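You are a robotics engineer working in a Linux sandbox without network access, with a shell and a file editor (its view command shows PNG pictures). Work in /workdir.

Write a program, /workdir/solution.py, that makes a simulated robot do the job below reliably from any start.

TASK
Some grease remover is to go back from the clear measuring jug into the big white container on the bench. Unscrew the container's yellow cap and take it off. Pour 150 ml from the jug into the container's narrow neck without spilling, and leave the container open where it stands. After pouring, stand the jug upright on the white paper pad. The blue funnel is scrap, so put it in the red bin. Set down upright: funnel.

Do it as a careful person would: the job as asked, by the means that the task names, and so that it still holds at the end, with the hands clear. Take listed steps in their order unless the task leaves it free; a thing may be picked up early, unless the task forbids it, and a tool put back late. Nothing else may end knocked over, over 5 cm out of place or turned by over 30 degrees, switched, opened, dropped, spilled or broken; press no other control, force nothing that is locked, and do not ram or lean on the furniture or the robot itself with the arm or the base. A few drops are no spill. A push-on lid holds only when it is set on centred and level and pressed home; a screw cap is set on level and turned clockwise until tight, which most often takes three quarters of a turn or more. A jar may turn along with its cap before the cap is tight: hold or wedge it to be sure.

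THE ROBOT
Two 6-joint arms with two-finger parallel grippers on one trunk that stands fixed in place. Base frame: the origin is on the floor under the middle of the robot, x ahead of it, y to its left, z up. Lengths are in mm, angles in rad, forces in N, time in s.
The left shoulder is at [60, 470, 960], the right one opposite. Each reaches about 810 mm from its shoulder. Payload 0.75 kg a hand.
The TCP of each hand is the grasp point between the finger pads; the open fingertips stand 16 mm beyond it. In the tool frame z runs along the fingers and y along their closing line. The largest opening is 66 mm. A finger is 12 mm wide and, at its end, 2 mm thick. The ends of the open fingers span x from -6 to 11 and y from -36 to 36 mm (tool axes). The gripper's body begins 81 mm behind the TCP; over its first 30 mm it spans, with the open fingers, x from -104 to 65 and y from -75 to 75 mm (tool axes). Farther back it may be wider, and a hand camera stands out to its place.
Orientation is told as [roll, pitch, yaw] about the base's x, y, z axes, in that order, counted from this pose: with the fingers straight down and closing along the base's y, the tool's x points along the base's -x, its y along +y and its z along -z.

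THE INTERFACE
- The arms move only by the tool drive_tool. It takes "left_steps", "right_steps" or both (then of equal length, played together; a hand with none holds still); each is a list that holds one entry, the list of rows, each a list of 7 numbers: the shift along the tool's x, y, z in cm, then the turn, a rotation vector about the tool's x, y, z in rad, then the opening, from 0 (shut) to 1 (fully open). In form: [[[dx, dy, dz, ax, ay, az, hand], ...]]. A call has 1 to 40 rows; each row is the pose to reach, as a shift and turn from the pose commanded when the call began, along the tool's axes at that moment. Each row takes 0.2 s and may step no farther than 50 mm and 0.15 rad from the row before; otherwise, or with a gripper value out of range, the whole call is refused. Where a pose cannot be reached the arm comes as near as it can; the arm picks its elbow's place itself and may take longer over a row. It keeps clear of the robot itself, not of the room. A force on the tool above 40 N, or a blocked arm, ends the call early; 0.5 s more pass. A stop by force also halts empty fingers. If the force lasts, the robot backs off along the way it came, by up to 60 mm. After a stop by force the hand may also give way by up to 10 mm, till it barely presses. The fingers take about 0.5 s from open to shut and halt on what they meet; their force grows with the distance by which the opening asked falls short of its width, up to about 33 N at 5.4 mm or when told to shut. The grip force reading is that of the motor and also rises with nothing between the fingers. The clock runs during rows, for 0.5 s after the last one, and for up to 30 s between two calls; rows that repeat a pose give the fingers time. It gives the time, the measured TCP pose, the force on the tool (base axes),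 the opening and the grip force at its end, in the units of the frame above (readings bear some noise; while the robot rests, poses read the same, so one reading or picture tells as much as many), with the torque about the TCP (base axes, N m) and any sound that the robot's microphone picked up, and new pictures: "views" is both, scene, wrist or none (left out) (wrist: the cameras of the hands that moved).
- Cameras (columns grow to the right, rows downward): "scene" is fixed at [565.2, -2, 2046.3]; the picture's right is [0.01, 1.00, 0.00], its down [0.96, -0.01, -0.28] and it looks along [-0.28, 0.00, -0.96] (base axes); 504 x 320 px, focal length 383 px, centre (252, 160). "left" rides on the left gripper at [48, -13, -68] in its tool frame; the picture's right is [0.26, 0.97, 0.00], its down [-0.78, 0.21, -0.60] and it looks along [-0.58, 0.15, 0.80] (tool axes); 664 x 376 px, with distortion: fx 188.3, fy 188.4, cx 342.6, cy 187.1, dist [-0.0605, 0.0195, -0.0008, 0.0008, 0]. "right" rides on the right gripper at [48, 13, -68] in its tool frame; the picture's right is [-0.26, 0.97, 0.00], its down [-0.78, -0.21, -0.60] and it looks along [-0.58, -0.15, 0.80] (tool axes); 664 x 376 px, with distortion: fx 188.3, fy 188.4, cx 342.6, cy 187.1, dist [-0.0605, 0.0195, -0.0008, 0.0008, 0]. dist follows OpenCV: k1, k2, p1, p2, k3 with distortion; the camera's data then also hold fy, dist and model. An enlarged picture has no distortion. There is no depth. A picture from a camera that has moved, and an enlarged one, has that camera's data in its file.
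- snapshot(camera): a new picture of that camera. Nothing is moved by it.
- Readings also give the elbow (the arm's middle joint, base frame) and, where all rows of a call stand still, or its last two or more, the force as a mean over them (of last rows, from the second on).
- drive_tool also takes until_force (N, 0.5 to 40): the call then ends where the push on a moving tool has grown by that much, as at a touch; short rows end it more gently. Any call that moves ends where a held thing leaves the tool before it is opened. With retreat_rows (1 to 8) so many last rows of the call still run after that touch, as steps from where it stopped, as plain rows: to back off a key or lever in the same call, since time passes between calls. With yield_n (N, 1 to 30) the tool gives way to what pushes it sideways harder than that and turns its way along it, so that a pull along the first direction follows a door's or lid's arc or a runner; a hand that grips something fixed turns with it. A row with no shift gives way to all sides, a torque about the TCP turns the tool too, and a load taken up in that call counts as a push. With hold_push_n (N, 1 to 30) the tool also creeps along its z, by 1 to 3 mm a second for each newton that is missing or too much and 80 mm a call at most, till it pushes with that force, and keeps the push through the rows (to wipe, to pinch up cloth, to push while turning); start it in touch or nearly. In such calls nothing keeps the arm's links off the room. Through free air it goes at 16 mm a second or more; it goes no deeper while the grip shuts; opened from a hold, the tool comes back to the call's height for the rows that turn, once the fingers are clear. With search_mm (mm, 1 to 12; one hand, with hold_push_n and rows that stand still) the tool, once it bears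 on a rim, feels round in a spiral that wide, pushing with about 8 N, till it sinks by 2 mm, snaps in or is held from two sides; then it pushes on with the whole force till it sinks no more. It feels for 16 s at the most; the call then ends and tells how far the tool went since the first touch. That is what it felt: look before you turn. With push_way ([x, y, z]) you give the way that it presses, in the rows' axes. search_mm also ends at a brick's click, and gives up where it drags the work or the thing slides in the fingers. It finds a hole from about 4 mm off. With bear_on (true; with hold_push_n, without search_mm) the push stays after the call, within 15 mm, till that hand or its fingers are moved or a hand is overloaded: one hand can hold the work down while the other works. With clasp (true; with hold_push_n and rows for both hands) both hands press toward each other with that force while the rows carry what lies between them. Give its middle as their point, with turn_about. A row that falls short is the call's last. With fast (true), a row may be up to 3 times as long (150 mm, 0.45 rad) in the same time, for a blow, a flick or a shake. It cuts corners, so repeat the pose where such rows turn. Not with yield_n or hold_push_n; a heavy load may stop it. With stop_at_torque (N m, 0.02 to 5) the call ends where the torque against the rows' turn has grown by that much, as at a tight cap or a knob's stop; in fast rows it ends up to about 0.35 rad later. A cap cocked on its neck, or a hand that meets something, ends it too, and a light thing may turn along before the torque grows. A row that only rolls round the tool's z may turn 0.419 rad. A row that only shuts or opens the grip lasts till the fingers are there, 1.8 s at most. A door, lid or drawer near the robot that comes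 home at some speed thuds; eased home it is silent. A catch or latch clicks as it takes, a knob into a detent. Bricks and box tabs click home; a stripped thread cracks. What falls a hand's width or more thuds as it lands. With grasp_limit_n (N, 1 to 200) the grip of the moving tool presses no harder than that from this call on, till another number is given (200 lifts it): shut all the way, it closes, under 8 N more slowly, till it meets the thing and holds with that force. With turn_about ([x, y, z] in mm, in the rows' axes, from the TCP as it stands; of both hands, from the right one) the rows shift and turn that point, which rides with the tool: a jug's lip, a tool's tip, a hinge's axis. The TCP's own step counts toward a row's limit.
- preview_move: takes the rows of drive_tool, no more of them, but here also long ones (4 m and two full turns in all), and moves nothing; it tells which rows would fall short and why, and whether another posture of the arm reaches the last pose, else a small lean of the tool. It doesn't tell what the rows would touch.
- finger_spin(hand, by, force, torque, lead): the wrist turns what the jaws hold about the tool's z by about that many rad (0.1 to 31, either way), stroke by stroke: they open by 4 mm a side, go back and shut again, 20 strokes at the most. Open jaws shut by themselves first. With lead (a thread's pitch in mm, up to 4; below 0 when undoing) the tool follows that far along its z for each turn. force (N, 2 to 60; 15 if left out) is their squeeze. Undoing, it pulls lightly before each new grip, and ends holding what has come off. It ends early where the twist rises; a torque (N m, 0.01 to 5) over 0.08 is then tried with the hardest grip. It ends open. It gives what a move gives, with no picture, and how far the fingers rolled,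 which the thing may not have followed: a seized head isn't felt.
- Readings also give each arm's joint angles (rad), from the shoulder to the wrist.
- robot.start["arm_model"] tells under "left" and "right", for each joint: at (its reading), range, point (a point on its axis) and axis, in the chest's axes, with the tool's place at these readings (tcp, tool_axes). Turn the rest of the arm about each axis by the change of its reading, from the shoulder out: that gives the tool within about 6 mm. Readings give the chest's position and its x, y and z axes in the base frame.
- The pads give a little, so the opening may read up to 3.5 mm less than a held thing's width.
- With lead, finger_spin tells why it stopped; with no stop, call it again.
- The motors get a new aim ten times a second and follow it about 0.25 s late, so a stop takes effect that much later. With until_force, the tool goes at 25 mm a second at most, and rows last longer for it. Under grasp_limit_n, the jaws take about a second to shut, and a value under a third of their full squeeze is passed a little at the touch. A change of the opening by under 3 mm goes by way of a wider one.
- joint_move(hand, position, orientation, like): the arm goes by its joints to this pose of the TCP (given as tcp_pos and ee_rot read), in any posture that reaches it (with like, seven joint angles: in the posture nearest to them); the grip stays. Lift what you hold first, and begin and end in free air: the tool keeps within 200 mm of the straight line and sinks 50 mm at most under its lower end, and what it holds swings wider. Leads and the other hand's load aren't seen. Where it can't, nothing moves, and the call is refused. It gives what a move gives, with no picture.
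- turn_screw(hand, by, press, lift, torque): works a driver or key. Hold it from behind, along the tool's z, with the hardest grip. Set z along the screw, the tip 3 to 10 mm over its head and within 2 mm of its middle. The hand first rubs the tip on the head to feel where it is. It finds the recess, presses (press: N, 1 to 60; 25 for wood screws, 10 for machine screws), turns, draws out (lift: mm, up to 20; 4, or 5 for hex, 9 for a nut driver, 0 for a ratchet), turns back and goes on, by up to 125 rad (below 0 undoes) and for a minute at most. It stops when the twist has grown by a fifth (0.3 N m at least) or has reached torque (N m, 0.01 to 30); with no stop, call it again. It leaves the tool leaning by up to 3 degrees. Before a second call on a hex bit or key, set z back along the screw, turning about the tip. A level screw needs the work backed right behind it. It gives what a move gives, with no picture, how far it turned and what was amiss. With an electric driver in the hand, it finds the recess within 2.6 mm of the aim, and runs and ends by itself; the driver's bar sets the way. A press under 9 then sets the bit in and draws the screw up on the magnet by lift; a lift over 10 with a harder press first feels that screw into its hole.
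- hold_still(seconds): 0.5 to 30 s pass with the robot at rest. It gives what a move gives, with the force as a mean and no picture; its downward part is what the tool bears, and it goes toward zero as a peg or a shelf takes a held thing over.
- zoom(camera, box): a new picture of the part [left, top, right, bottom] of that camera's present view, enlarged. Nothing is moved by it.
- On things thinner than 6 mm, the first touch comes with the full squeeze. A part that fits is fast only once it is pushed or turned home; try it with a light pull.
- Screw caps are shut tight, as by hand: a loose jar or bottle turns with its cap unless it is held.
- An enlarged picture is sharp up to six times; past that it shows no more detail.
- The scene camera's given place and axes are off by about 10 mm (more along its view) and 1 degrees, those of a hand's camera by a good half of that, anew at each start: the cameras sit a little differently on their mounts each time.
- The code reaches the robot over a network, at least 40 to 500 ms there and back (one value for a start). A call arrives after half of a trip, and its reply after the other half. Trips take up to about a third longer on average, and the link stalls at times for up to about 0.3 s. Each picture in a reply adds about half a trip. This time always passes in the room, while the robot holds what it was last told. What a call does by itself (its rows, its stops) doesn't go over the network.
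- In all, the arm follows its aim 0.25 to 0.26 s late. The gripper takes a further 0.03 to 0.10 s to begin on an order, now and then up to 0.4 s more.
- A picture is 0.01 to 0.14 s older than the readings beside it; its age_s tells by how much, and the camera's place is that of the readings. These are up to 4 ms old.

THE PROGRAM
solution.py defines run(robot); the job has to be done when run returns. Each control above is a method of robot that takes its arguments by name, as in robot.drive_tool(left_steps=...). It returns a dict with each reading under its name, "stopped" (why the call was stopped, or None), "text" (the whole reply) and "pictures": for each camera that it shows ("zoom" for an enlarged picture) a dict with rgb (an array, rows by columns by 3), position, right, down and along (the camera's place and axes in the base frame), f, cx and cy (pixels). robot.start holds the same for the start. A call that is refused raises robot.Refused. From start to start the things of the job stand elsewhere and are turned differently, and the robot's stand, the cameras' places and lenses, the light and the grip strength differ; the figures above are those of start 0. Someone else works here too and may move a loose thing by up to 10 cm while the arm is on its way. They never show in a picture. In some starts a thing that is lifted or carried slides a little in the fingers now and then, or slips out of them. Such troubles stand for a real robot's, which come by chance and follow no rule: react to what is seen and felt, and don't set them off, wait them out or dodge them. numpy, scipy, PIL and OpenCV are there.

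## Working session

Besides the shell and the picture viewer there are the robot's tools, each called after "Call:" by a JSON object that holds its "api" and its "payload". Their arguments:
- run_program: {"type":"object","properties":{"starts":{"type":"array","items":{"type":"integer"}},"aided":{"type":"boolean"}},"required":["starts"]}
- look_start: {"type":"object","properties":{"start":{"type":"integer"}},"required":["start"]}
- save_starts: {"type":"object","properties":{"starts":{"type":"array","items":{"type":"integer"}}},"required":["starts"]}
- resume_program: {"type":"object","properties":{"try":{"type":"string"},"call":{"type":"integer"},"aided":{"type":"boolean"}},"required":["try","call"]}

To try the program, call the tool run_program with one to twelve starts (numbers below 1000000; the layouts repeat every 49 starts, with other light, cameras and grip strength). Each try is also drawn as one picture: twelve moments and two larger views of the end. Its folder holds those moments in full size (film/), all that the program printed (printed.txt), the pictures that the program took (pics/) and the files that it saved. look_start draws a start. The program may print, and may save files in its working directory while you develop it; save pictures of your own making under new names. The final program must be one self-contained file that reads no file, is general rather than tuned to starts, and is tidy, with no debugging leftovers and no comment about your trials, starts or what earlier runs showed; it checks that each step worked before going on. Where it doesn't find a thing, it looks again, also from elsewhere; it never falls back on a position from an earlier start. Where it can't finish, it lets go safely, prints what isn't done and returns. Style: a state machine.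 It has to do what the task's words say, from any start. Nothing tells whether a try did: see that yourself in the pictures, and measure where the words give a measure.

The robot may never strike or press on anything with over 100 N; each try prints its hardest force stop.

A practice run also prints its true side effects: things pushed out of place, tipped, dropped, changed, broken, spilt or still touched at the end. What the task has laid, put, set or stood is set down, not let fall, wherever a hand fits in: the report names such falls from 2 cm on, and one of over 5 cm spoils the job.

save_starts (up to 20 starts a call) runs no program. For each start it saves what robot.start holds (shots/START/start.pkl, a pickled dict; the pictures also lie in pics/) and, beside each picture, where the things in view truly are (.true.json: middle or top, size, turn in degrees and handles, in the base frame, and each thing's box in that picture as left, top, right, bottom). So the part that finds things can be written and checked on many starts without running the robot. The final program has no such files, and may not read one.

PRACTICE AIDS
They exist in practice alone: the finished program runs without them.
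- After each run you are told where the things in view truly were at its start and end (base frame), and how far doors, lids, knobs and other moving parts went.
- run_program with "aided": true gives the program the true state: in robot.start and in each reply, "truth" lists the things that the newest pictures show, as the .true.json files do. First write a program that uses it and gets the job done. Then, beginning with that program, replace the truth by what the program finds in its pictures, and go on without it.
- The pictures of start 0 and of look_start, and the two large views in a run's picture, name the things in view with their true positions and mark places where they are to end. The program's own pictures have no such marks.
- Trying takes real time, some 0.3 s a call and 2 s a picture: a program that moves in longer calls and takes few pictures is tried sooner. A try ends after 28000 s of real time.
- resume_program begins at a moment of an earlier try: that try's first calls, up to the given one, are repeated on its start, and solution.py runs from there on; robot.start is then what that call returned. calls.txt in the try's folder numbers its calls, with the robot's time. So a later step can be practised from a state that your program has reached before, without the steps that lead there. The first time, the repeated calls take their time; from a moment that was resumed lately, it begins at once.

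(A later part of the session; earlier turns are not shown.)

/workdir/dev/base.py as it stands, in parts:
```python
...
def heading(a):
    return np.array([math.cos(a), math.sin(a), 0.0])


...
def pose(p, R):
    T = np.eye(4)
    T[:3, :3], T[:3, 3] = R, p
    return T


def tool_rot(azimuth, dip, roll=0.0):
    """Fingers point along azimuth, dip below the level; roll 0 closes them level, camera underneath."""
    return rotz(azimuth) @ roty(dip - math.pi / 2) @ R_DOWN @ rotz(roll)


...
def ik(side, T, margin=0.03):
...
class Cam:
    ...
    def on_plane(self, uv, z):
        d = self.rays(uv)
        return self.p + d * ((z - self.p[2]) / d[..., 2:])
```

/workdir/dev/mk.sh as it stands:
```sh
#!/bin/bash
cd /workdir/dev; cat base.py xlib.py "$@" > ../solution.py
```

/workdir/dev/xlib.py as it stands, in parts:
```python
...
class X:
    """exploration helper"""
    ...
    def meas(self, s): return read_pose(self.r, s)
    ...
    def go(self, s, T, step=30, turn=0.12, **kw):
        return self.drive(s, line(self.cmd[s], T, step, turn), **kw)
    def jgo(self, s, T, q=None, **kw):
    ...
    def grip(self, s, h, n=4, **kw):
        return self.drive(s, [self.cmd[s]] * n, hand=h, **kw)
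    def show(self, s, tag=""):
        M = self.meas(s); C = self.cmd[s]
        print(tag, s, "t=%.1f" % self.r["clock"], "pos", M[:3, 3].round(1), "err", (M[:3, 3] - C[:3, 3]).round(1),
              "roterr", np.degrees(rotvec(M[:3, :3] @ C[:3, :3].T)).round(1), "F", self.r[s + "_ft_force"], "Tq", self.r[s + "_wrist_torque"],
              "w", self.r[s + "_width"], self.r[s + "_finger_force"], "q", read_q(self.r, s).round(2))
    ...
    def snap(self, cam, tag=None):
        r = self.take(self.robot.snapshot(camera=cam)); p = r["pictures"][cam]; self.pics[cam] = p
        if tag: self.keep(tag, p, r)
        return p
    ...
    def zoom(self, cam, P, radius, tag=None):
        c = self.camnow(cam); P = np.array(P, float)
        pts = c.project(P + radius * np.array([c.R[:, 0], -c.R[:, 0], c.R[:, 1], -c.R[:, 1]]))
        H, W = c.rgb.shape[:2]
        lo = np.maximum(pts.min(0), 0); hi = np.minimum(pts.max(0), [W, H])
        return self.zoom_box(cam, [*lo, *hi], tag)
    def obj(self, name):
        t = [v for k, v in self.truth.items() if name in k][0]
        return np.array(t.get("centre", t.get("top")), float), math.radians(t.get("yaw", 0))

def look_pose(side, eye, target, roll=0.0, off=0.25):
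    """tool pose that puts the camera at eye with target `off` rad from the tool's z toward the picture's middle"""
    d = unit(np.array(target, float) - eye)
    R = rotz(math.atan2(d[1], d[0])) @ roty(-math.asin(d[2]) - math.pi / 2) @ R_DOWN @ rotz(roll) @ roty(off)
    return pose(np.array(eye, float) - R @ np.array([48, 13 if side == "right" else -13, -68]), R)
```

Call:
{"api": "run_program", "payload": {"starts": [0], "aided": true}}

```text
start 0: the program ran to its end; ended at 19 s after 16 calls; force stops 0; side effects: none; picture: runs/004_start0/film.png
truly, at the start (base frame, mm): grease remover container middle [353.0, 58.0, 941.0], turned -164.0 degrees; measuring jug middle [339.0, -191.0, 872.0], turned -72.0 degrees; inspection pad middle [527.0, -143.0, 804.0], turned -30.0 degrees; funnel middle [514.0, 403.0, 862.0], turned 168.0 degrees; reject bin top [555.0, 90.0, 804.0], turned 0.0 degrees; lid middle [353.0, 58.0, 1075.0], turned -165.0 degrees
truly, at the end (base frame, mm): grease remover container middle [353.0, 58.0, 941.0], turned -164.0 degrees; measuring jug middle [339.0, -191.0, 872.0], turned -72.0 degrees; inspection pad middle [527.0, -143.0, 804.0], turned -30.0 degrees; funnel middle [514.0, 403.0, 862.0], turned 168.0 degrees; reject bin top [555.0, 90.0, 804.0], turned 0.0 degrees; steel ring middle [657.0, 540.0, 893.0], turned -20.0 degrees; air valve middle [642.0, -400.0, 860.0], turned to 0.0 degrees (shut 0.0, open 90.0); lid middle [353.0, 58.0, 1075.0], turned -165.0 degrees; steel ring middle [745.0, 540.0, 893.0], turned -65.0 degrees; reject bin middle [555.0, 90.0, 862.0], turned 0.0 degrees; gauge platen middle [700.0, 130.0, 838.0], slid to -0.0 (shut 0.0, open 55.0); tool drawer middle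 [453.0, -80.0, 687.0], slid to 0.0 (shut 0.0, open 360.0); height gauge lever middle [698.0, 87.0, 938.0], turned to -0.0 degrees (shut 0.0, open 60.0); height gauge middle [720.0, 130.0, 905.0], turned -90.0 degrees
truly, parts that move: air valve turns from 0 (shut) to 90 (open) degrees: 0 at the start, 0 to 0 on the way, 0 at the end; tool drawer slides from 0 (shut) to 360 (open) mm: 0 at the start, 0 to 0 on the way, 0 at the end; height gauge lever turns from 0 (shut) to 60 (open) degrees: -0 at the start, -0 to -0 on the way, -0 at the end; gauge platen slides from 0 (shut) to 55 (open) mm: -0 at the start, -0 to -0 on the way, -0 at the end
ner', 'centre': [353.0, 58.0, 941.0], 'size': [185.0, 128.0, 283.0], 'yaw': -164.0, 'tilt': 0, 'foot_top_z': [800.0, 1083.0], 'handles': [[279.0, 37.0, 982.0]]}, {'name': 'measuring jug', 'centre': [339.0, -191.0, 872.0], 'size': [173.0, 120.0, 145.0], 'yaw': -72.0, '
{'position': array([ 5.6520e+02, -2.0000e+00,  2.0463e+03]), 'right': array([0.0122, 0.9999, 0.    ]), 'down': array([ 0.961 , -0.0117, -0.2763]), 'along': array([-0.2762,  0.0034, -0.9611]), 'f': 1458.8, 'cx': 486.3, 'cy': 26.7, 'age_s': 0.064, 'rgb': (320, 504, 3)}
[array([-0.17339576, -0.12679106,  2.19446406,  0.87949173,  1.35100142,
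       -2.03962026]), array([-0.17339576, -0.12679106,  2.19446406, -2.26210092, -1.35100142,
        1.1019724 ])]
 right t=5.8 pos [ 346.5 -367.3  995.8] err [0.6 0.3 3.6] roterr [-0.6 -0.4  0.4] F [0.3, 0.4, 6.7] Tq [0.11, 0.26, 0.29] w 66.0 0.0 q [-0.17 -0.13  2.18  0.87  1.35 -2.03]
{'position': array([ 331.6, -449. , 1003.8]), 'right': array([-0.9633,  0.1961,  0.1834]), 'down': array([0.1975, 0.0547, 0.9788]), 'along': array([ 0.1819,  0.979 , -0.0914]), 'f': 416.0, 'cx': 302.4, 'cy': 365.5, 'age_s': 0.032, 'rgb': (377, 664, 3)}
[array([-0.30279707, -0.36032381,  2.61779636,  1.12995473,  1.19274074,
       -2.15990451]), array([-0.30279707, -0.36032381,  2.61779636, -2.01163793, -1.19274074,
        0.98168814])]
 right t=8.0 pos [ 291.2 -365.1  962.5] err [ 1.   1.  -1.1] roterr [-0.2  0.7  0.7] F [10.6, -2.7, -2.6] Tq [0.16, 0.12, 0.27] w 66.0 0.1 q [-0.29 -0.35  2.61  1.12  1.19 -2.15]
{'position': array([ 251.3, -438.9,  958.6]), 'right': array([-0.8631,  0.4523,  0.2246]), 'down': array([ 0.1764, -0.1466,  0.9733]), 'along': array([0.4732, 0.8797, 0.0467]), 'f': 399.4, 'cx': 307.0, 'cy': 350.9, 'age_s': 0.045, 'rgb': (377, 664, 3)}
[array([ 0.16979069, -0.37453198,  2.09440164,  0.94977039,  1.20156615,
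       -1.48502269]), array([ 0.16979069, -0.37453198,  2.09440164, -2.19182226, -1.20156615,
        1.65656997])]
 left t=13.0 pos [ 329.9  271.4 1093.8] err [ 2.2  1.  -4.8] roterr [ 0.9  0.7 -0. ] F [11.7, 0.9, 3.5] Tq [0.13, 0.22, -0.28] w 66.0 0.1 q [ 0.17 -0.36  2.09  0.93  1.2  -1.48]
[array([ 0.25156026, -0.3206031 ,  2.34262382, -0.36226519,  0.4871009 ,
        0.53386356]), array([ 0.25156026, -0.3206031 ,  2.34262382,  2.77932747, -0.4871009 ,
       -2.6077291 ])]
 left t=18.1 pos [410.4 415.  981.7] err [0.6 0.7 4.6] roterr [-0.1 -0.4  0.2] F [-0.2, 0.8, 6.5] Tq [0.08, 0.36, 0.12] w 66.0 0.1 q [ 0.25 -0.33  2.34 -0.36  0.5   0.53]
```

```bash
cd /workdir; ls runs/004_start0 runs/004_start0/pics; cat runs/004_start0/calls.txt | cut -c1-150 | head -20; cat > dev/sheet.py <<'EOF'
import sys,pickle,cv2,numpy as np,glob,os
def load(f):
    if f.endswith('.pkl'): return pickle.load(open(f,'rb'))['rgb'][:,:,::-1].copy()
    return cv2.imread(f)
def sheet(ims,cols,out,names=None,scale=1.0):
    H=max(i.shape[0] for i in ims); W=max(i.shape[1] for i in ims)
    rows=(len(ims)+cols-1)//cols
    S=np.zeros((rows*H,cols*W,3),np.uint8)
    for k,i in enumerate(ims):
        i=np.ascontiguousarray(i)
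        if names: cv2.putText(i,names[k],(4,14),0,0.5,(0,255,255),1)
        S[k//cols*H:k//cols*H+i.shape[0],k%cols*W:k%cols*W+i.shape[1]]=i
    if scale!=1: S=cv2.resize(S,None,fx=scale,fy=scale,interpolation=cv2.INTER_AREA if scale<1 else cv2.INTER_CUBIC)
    cv2.imwrite(out,S)
if __name__=='__main__':
    cols=int(sys.argv[1]); scale=float(sys.argv[2]); fs=sys.argv[3:]
    sheet([load(f) for f in fs],cols,'/workdir/pics/sheet.png',[os.path.basename(f) for f in fs],scale)
EOF
cd runs/004_start0; D=$(dirname $(find . -name s_jug.pkl)); cd $D; python3 /workdir/dev/sheet.py 2 1.4 s_jug.pkl s_con.pkl s_fun.pkl s_bin.pkl; cp /workdir/pics/sheet.png /workdir/pics/a.png;  python3 /workdir/dev/sheet.py 2 1.2 r_full0.pkl r_jug0.pkl r_full1.pkl r_jug1.pkl l_z0.pkl l_z1.pkl
```

```text
runs/004_start0:
calls.txt
film
film.png
l_full0.pkl
l_full1.pkl
l_z0.pkl
l_z1.pkl
pics
printed.txt
r_full0.pkl
r_full1.pkl
r_jug0.pkl
r_jug1.pkl
s_bin.pkl
s_con.pkl
s_fun.pkl
s_jug.pkl
solution.py

runs/004_start0/pics:
000_left.json
000_left.png
000_right.json
000_right.png
000_scene.json
000_scene.png
001_zoom.json
001_zoom.png
002_zoom.json
002_zoom.png
003_zoom.json
003_zoom.png
004_zoom.json
004_zoom.png
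007_right.json
007_right.png
008_zoom.json
008_zoom.png
010_right.json
010_right.png
011_zoom.json
011_zoom.png
014_left.json
014_left.png
015_zoom.json
015_zoom.png
018_left.json
018_left.png
019_zoom.json
019_zoom.png
1 0.2 s zoom
2 0.6 s zoom
3 0.9 s zoom
4 1.3 s zoom
5 5.8 s drive_tool
6 6.1 s snapshot
7 6.5 s zoom
8 8.0 s drive_tool
9 8.3 s snapshot
10 8.7 s zoom
11 13.0 s drive_tool
12 13.3 s snapshot
13 13.7 s zoom
14 18.1 s drive_tool
15 18.3 s snapshot
16 18.7 s zoom
```

View /workdir/pics/a.png

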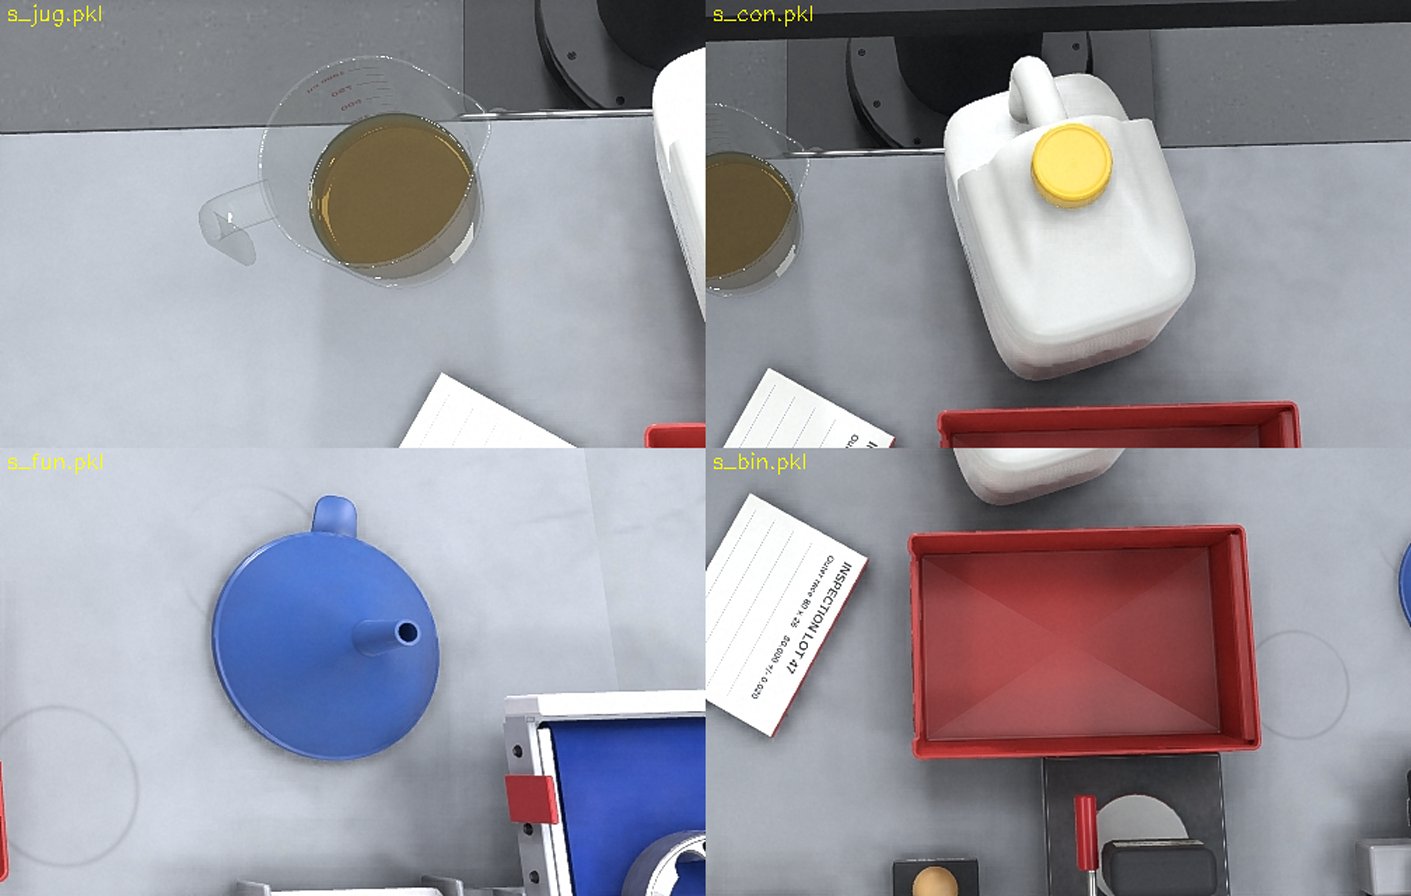

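View /workdir/pics/sheet.png

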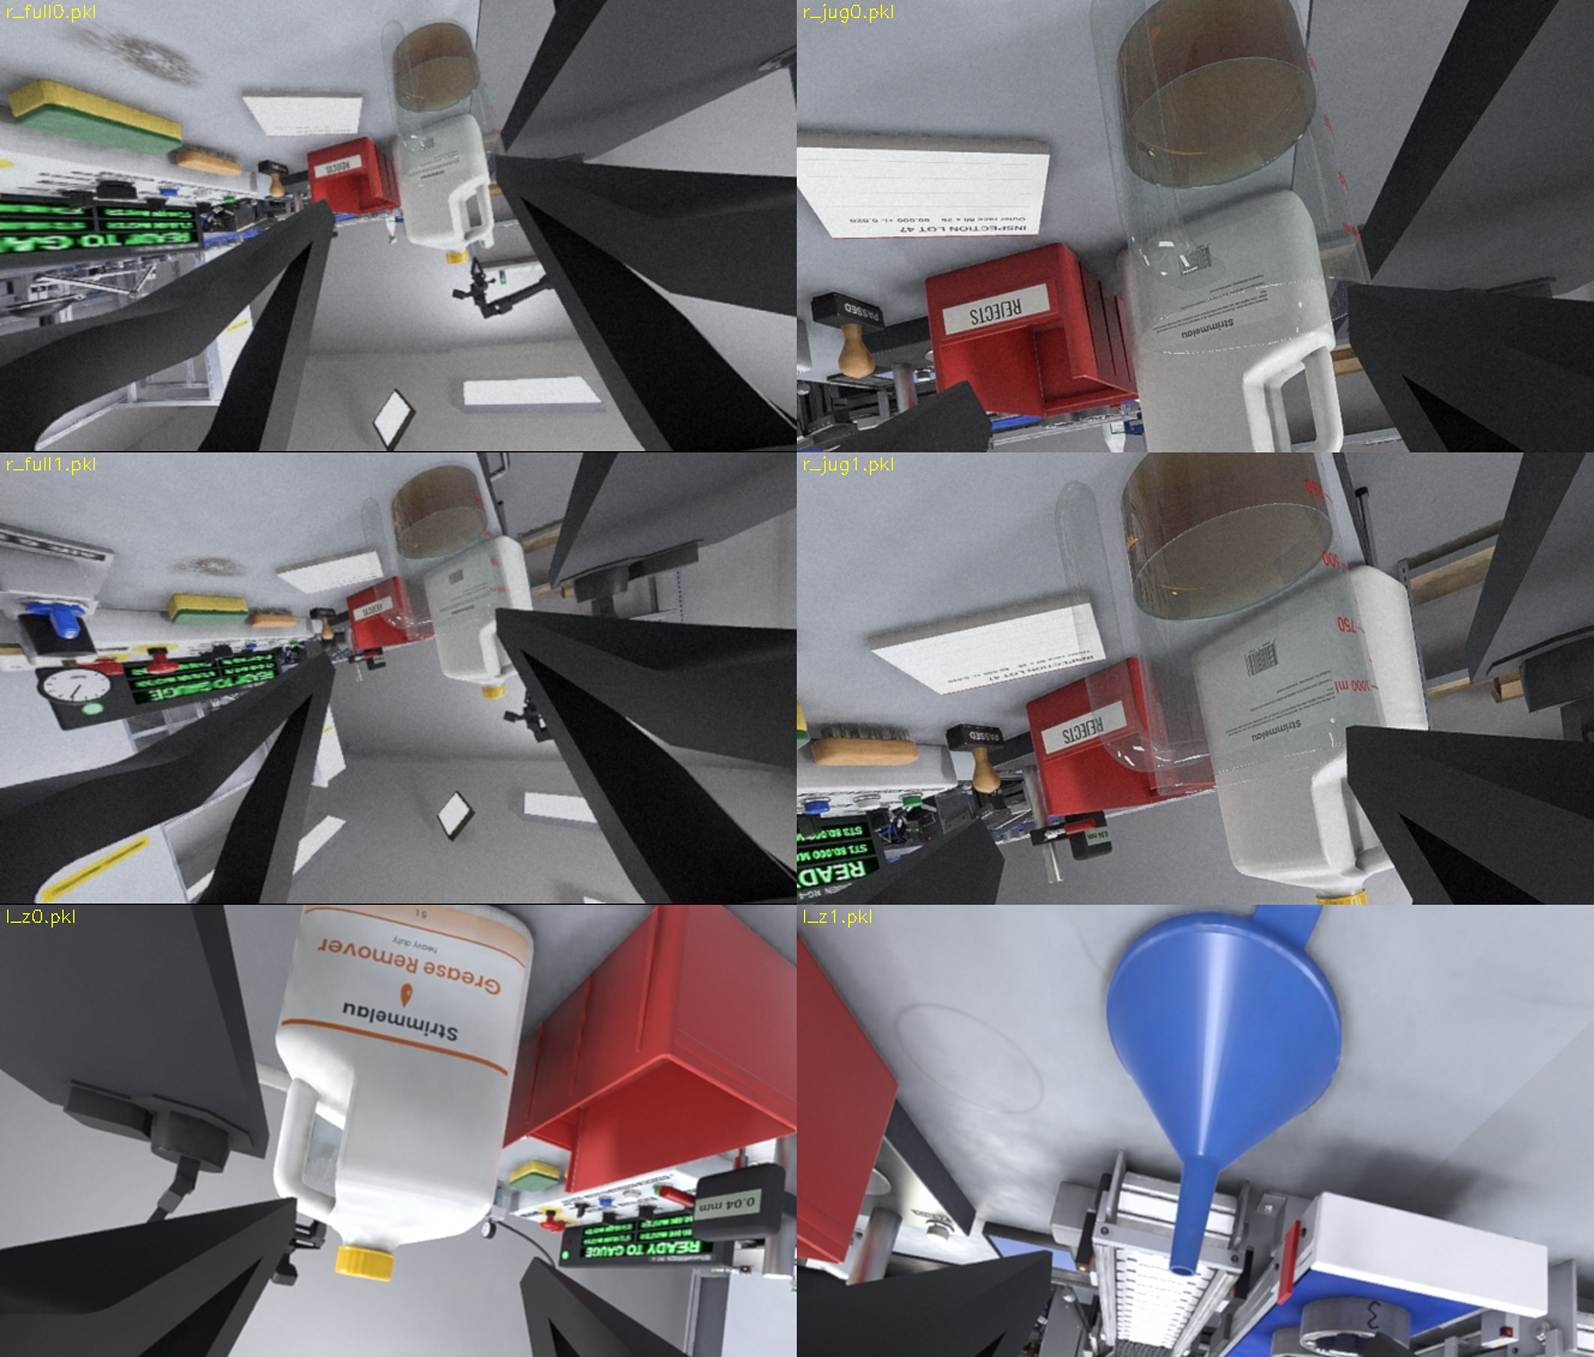

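```bash
cd /workdir/dev && cat > e2.py <<'EOF'

def run(robot):
    x = X(robot)
    jug, jy = x.obj("jug"); con, cy = x.obj("container"); fun, fy = x.obj("funnel"); bn, _ = x.obj("bin")
    x.zoom("scene", jug, 90, "s_jug")
    for i, (eye, off) in enumerate([([330, -520, 940], 0.45), ([330, -500, 885], 0.35), ([379, -450, 885], 0.35)]):
        T = look_pose("right", np.array(eye, float), jug + [30, 0, 0], off=off)
        print(T[:3,3], ik("right", T))
        x.jgo("right", T); x.show("right")
        x.snap("right", "r_full%d" % i)
        x.zoom("right", jug + [20, 0, 0], 95, "r_jug%d" % i)
        x.zoom("right", jug + [75, 0, 35], 45, "r_h%d" % i)
    x.go("right", pose([300, -400, 1150], tool_rot(0.5, 0.6)))
    for i, (roll, h) in enumerate([(0, 1.0), (0, 0.3), (math.pi / 2, 0.3)]):
        x.jgo("right", pose([450, -200, 1250], tool_rot(0.7, 0.0, roll)), hand=h); x.grip("right", h, 2); x.show("right")
        x.zoom("scene", x.meas("right")[:3, 3] - 70 * heading(0.7), 110, "s_g%d" % i)
        x.snap("right", "r_g%d" % i)
EOF
./mk.sh e2.py
```

```text
(no output)
```

Call:
{"api": "run_program", "payload": {"starts": [16], "aided": true}}

```text
start 16: the program ran to its end; ended at 25 s after 26 calls; force stops 0; side effects: none; picture: runs/005_start16/film.png
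truly, at the start (base frame, mm): grease remover container middle [305.0, -47.0, 941.0], turned 59.0 degrees; measuring jug middle [299.0, -243.0, 872.0], turned 0.0 degrees; inspection pad middle [505.0, -391.0, 804.0], turned 97.0 degrees; funnel middle [444.0, 204.0, 862.0], turned -86.0 degrees; reject bin top [505.0, -11.0, 804.0], turned 0.0 degrees; steel ring middle [607.0, 440.0, 893.0], turned -20.0 degrees; air valve middle [592.0, -500.0, 860.0], turned to 0.0 degrees (shut 0.0, open 90.0); lid middle [305.0, -47.0, 1075.0], turned 59.0 degrees
truly, at the end (base frame, mm): grease remover container middle [305.0, -47.0, 941.0], turned 59.0 degrees; measuring jug middle [299.0, -243.0, 872.0], turned 0.0 degrees; inspection pad middle [505.0, -391.0, 804.0], turned 97.0 degrees; funnel middle [444.0, 204.0, 862.0], turned -86.0 degrees; reject bin top [505.0, -11.0, 804.0], turned 0.0 degrees; lid middle [305.0, -47.0, 1075.0], turned 59.0 degrees; steel ring middle [607.0, 440.0, 893.0], turned -20.0 degrees; height gauge lever middle [648.0, -14.0, 938.0], turned to -0.0 degrees (shut 0.0, open 60.0)
truly, parts that move: air valve turns from 0 (shut) to 90 (open) degrees: 0 at the start, 0 to 0 on the way, 0 at the end; tool drawer slides from 0 (shut) to 360 (open) mm: 0 at the start, 0 to 0 on the way, 0 at the end; emergency stop button slides from 0 (shut) to 8 (open) mm: 0 at the start, 0 to 0 on the way, 0 at the end; belt speed dial turns from 0 (shut) to 120 (open) degrees: 60 at the start, 60 to 60 on the way, 60 at the end; reset button slides from 0 (shut) to 4 (open) mm: -0 at the start, -0 to -0 on the way, -0 at the end; height gauge lever turns from 0 (shut) to 60 (open) degrees: -0 at the start, -0 to -0 on the way, -0 at the end
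[ 342.7003001  -436.95966272  933.67506828] [array([-0.40336612,  0.06705323,  2.20902242,  0.80333041,  1.38911747,
       -2.35075989]), array([-0.40336612,  0.06705323,  2.20902242, -2.33826224, -1.38911747,
        0.79083277])]
 right t=4.7 pos [ 345.  -436.5  936.8] err [2.3 0.5 3.1] roterr [-0.3 -0.4  0.1] F [2.4, -0.7, 6.8] Tq [0.15, 0.21, 0.24] w 66.1 0.0 q [-0.4   0.06  2.2   0.8   1.39 -2.34]
[ 342.68343008 -418.61623828  902.6865466 ] [array([-0.43736822,  0.29829095,  2.25001723,  0.99202298,  1.46720371,
       -2.60843001]), array([-0.43736822,  0.29829095,  2.25001723, -2.14956967, -1.46720371,
        0.53316264])]
 right t=6.8 pos [ 346.5 -418.7  905.7] err [ 3.8 -0.1  3. ] roterr [-0.9 -0.8  0.1] F [4.0, -0.4, 4.5] Tq [-0.35, -0.04, -0.11] w 66.1 0.1 q [-0.43  0.28  2.24  0.99  1.46 -2.6 ]
[ 372.49766398 -367.7125368   901.83725114] [array([-0.20972619,  0.40211394,  2.04845509,  0.97560647,  1.51532788,
       -2.52817331]), array([-0.20972619,  0.40211394,  2.04845509, -2.16598618, -1.51532788,
        0.61341935])]
 right t=8.7 pos [ 369.8 -367.8  904. ] err [-2.7 -0.1  2.2] roterr [-0.1 -0.3 -0.7] F [-11.8, 3.9, 3.5] Tq [-0.2, -0.19, -0.24] w 66.1 0.1 q [-0.22  0.38  2.07  0.98  1.51 -2.53]
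 right t=16.9 pos [ 448.4 -199.5 1248.1] err [-1.6  0.5 -1.9] roterr [-0.5 -0.1 -0.1] F [-8.6, -9.2, -3.7] Tq [0.02, -0.11, 0.35] w 66.1 0.1 q [ 0.54 -0.28  1.9   1.87  0.16 -1.88]
 right t=19.7 pos [ 448.3 -199.  1248.9] err [-1.7  1.  -1.1] roterr [-0.4  0.1 -0.1] F [-8.6, -7.9, -4.6] Tq [0.09, -0.07, 0.31] w 19.9 0.0 q [ 0.55 -0.28  1.9   1.84  0.16 -1.85]
 right t=24.8 pos [ 449.5 -200.  1251. ] err [-0.5  0.   1. ] roterr [-0.1 -0.3 -0.3] F [-1.3, -1.7, 1.0] Tq [-0.05, -0.03, -0.07] w 19.9 0.0 q [ 0.54 -0.28  1.9   1.9   0.16 -0.34]
```

```bash
cd /workdir/runs/005_start16; python3 /workdir/dev/sheet.py 2 1.15 r_jug1.pkl r_h1.pkl r_jug2.pkl r_h2.pkl; cp /workdir/pics/sheet.png /workdir/pics/a.png;  python3 /workdir/dev/sheet.py 2 1.3 s_jug.pkl s_g0.pkl s_g1.pkl s_g2.pkl
```

```text
(no output)
```

View /workdir/pics/a.png

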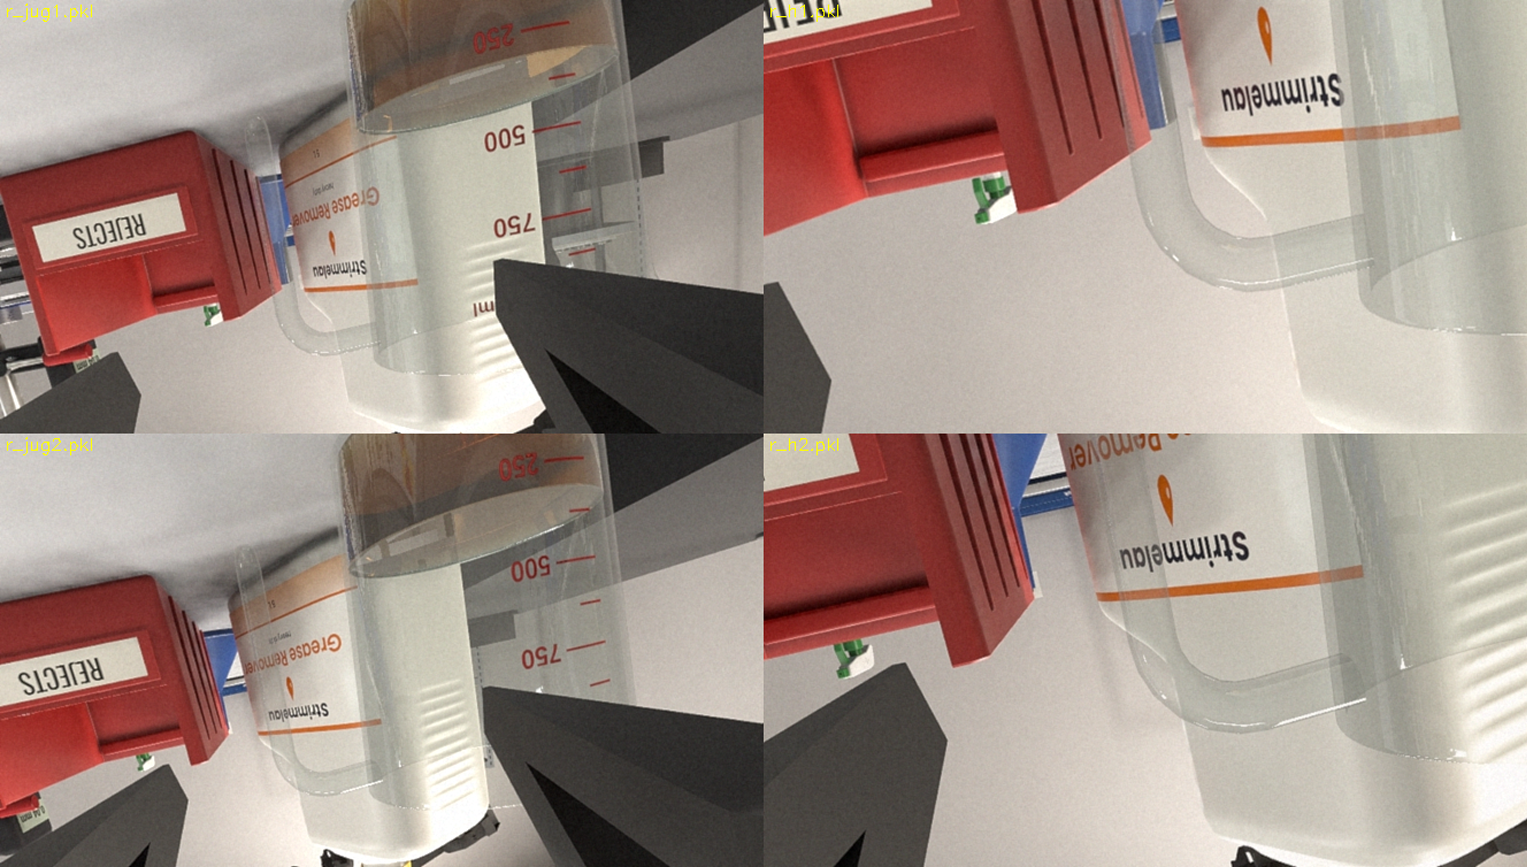

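View /workdir/pics/sheet.png

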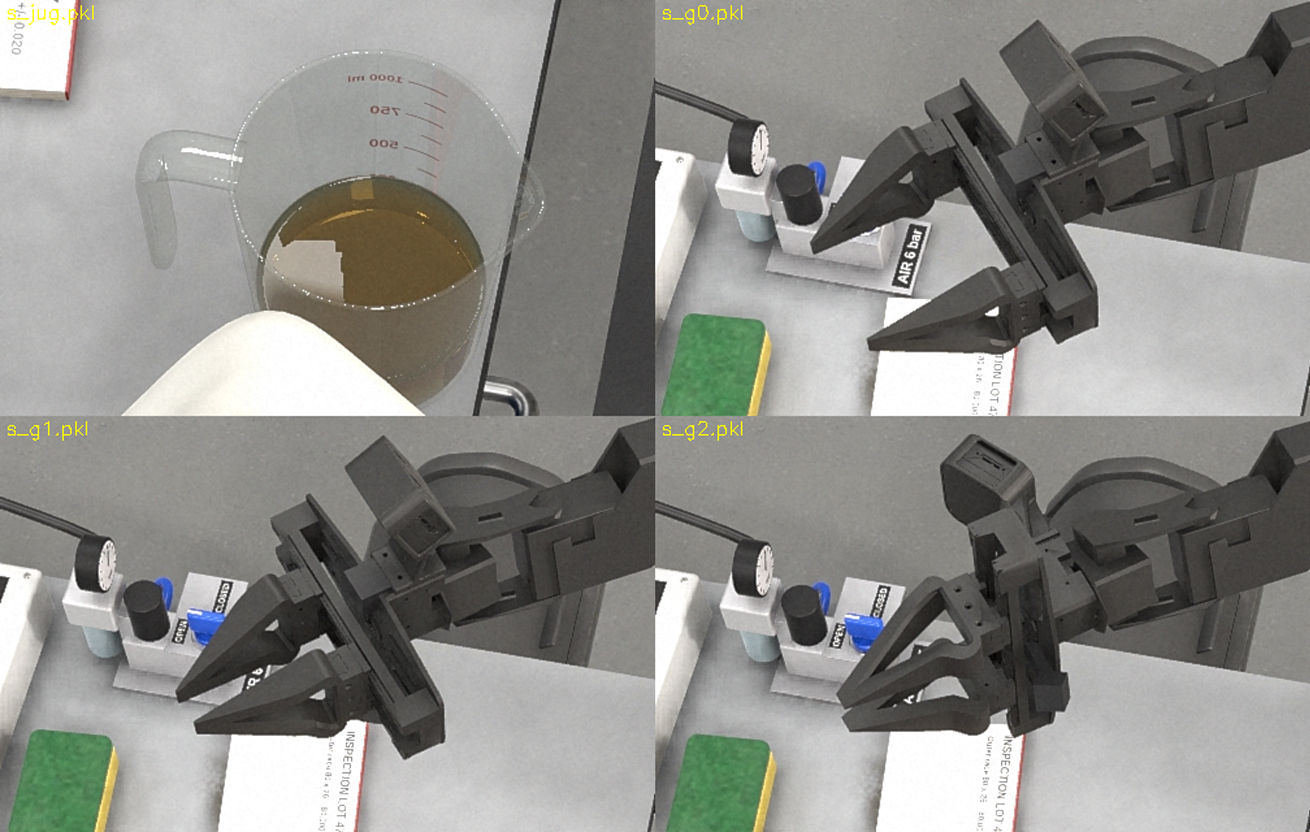

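```bash
cd /workdir/dev && cat > e3.py <<'EOF'

def run(robot):
    x = X(robot)
    jug, jy = x.obj("jug"); con, cy = x.obj("container"); fun, fy = x.obj("funnel"); bn, _ = x.obj("bin"); pad, _ = x.obj("pad")
    x.zoom("scene", jug - 14 * heading(jy), 125, "s_jug")
    x.zoom("scene", con + [0, 0, 100], 120, "s_con")
    x.zoom("scene", fun, 110, "s_fun")
    x.zoom("scene", pad, 130, "s_pad")
    x.zoom("scene", bn + [0, 0, 60], 180, "s_bin")
EOF
./mk.sh e3.py; cat > colors.py <<'EOF'
import pickle,json
exec(open('/workdir/dev/base.py').read())
for s in range(0,39,2):
    d=pickle.load(open(f'/workdir/shots/{s}/start.pkl','rb')); c=Cam(d['pictures']['scene'])
    T={t['name']:t for t in json.load(open(f'/workdir/shots/{s}/pics/000_scene.true.json'))['things']}
    o=[]
    im=c.rgb
    v,u=np.mgrid[:320,:504]; P=c.on_plane(np.stack([u,v],-1)+.5,800)
    m=(P[...,0]>280)&(P[...,0]<520)&(abs(P[...,1])<380)
    px=im[m].astype(float); g=px[(px.max(1)-px.min(1))<0.2*px.max(1)]
    o.append('tab%s'%np.median(g,0).astype(int))
    for n in ('lid','measuring jug','funnel','inspection pad'):
        b=T[n]['box']; u=(b[0]+b[2])//2; v=(b[1]+b[3])//2
        o.append(n[:3]+str(np.median(im[v-3:v+4,u-3:u+4].reshape(-1,3),0).astype(int)))
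    print(s,*o)
EOF
python3 colors.py
```

```text
0 tab[218 225 235] lid[255 255 211] mea[128 110  73] fun[ 79 121 208] ins[254 255 255]
2 tab[158 161 172] lid[245 213  84] mea[88 75 51] fun[ 55  85 156] ins[252 250 251]
4 tab[206 198 195] lid[255 249 158] mea[118  94  57] fun[ 68  94 157] ins[255 255 255]
6 tab[185 181 180] lid[237 235 161] mea[102  83  52] fun[ 55  82 141] ins[235 235 242]
8 tab[152 154 156] lid[227 200  74] mea[86 72 44] fun[ 48  70 121] ins[234 236 238]Traceback (most recent call last):
  File "/workdir/dev/colors.py", line 13, in <module>
    b=T[n]['box']; u=(b[0]+b[2])//2; v=(b[1]+b[3])//2
      ~^^^
KeyError: 'lid'
```

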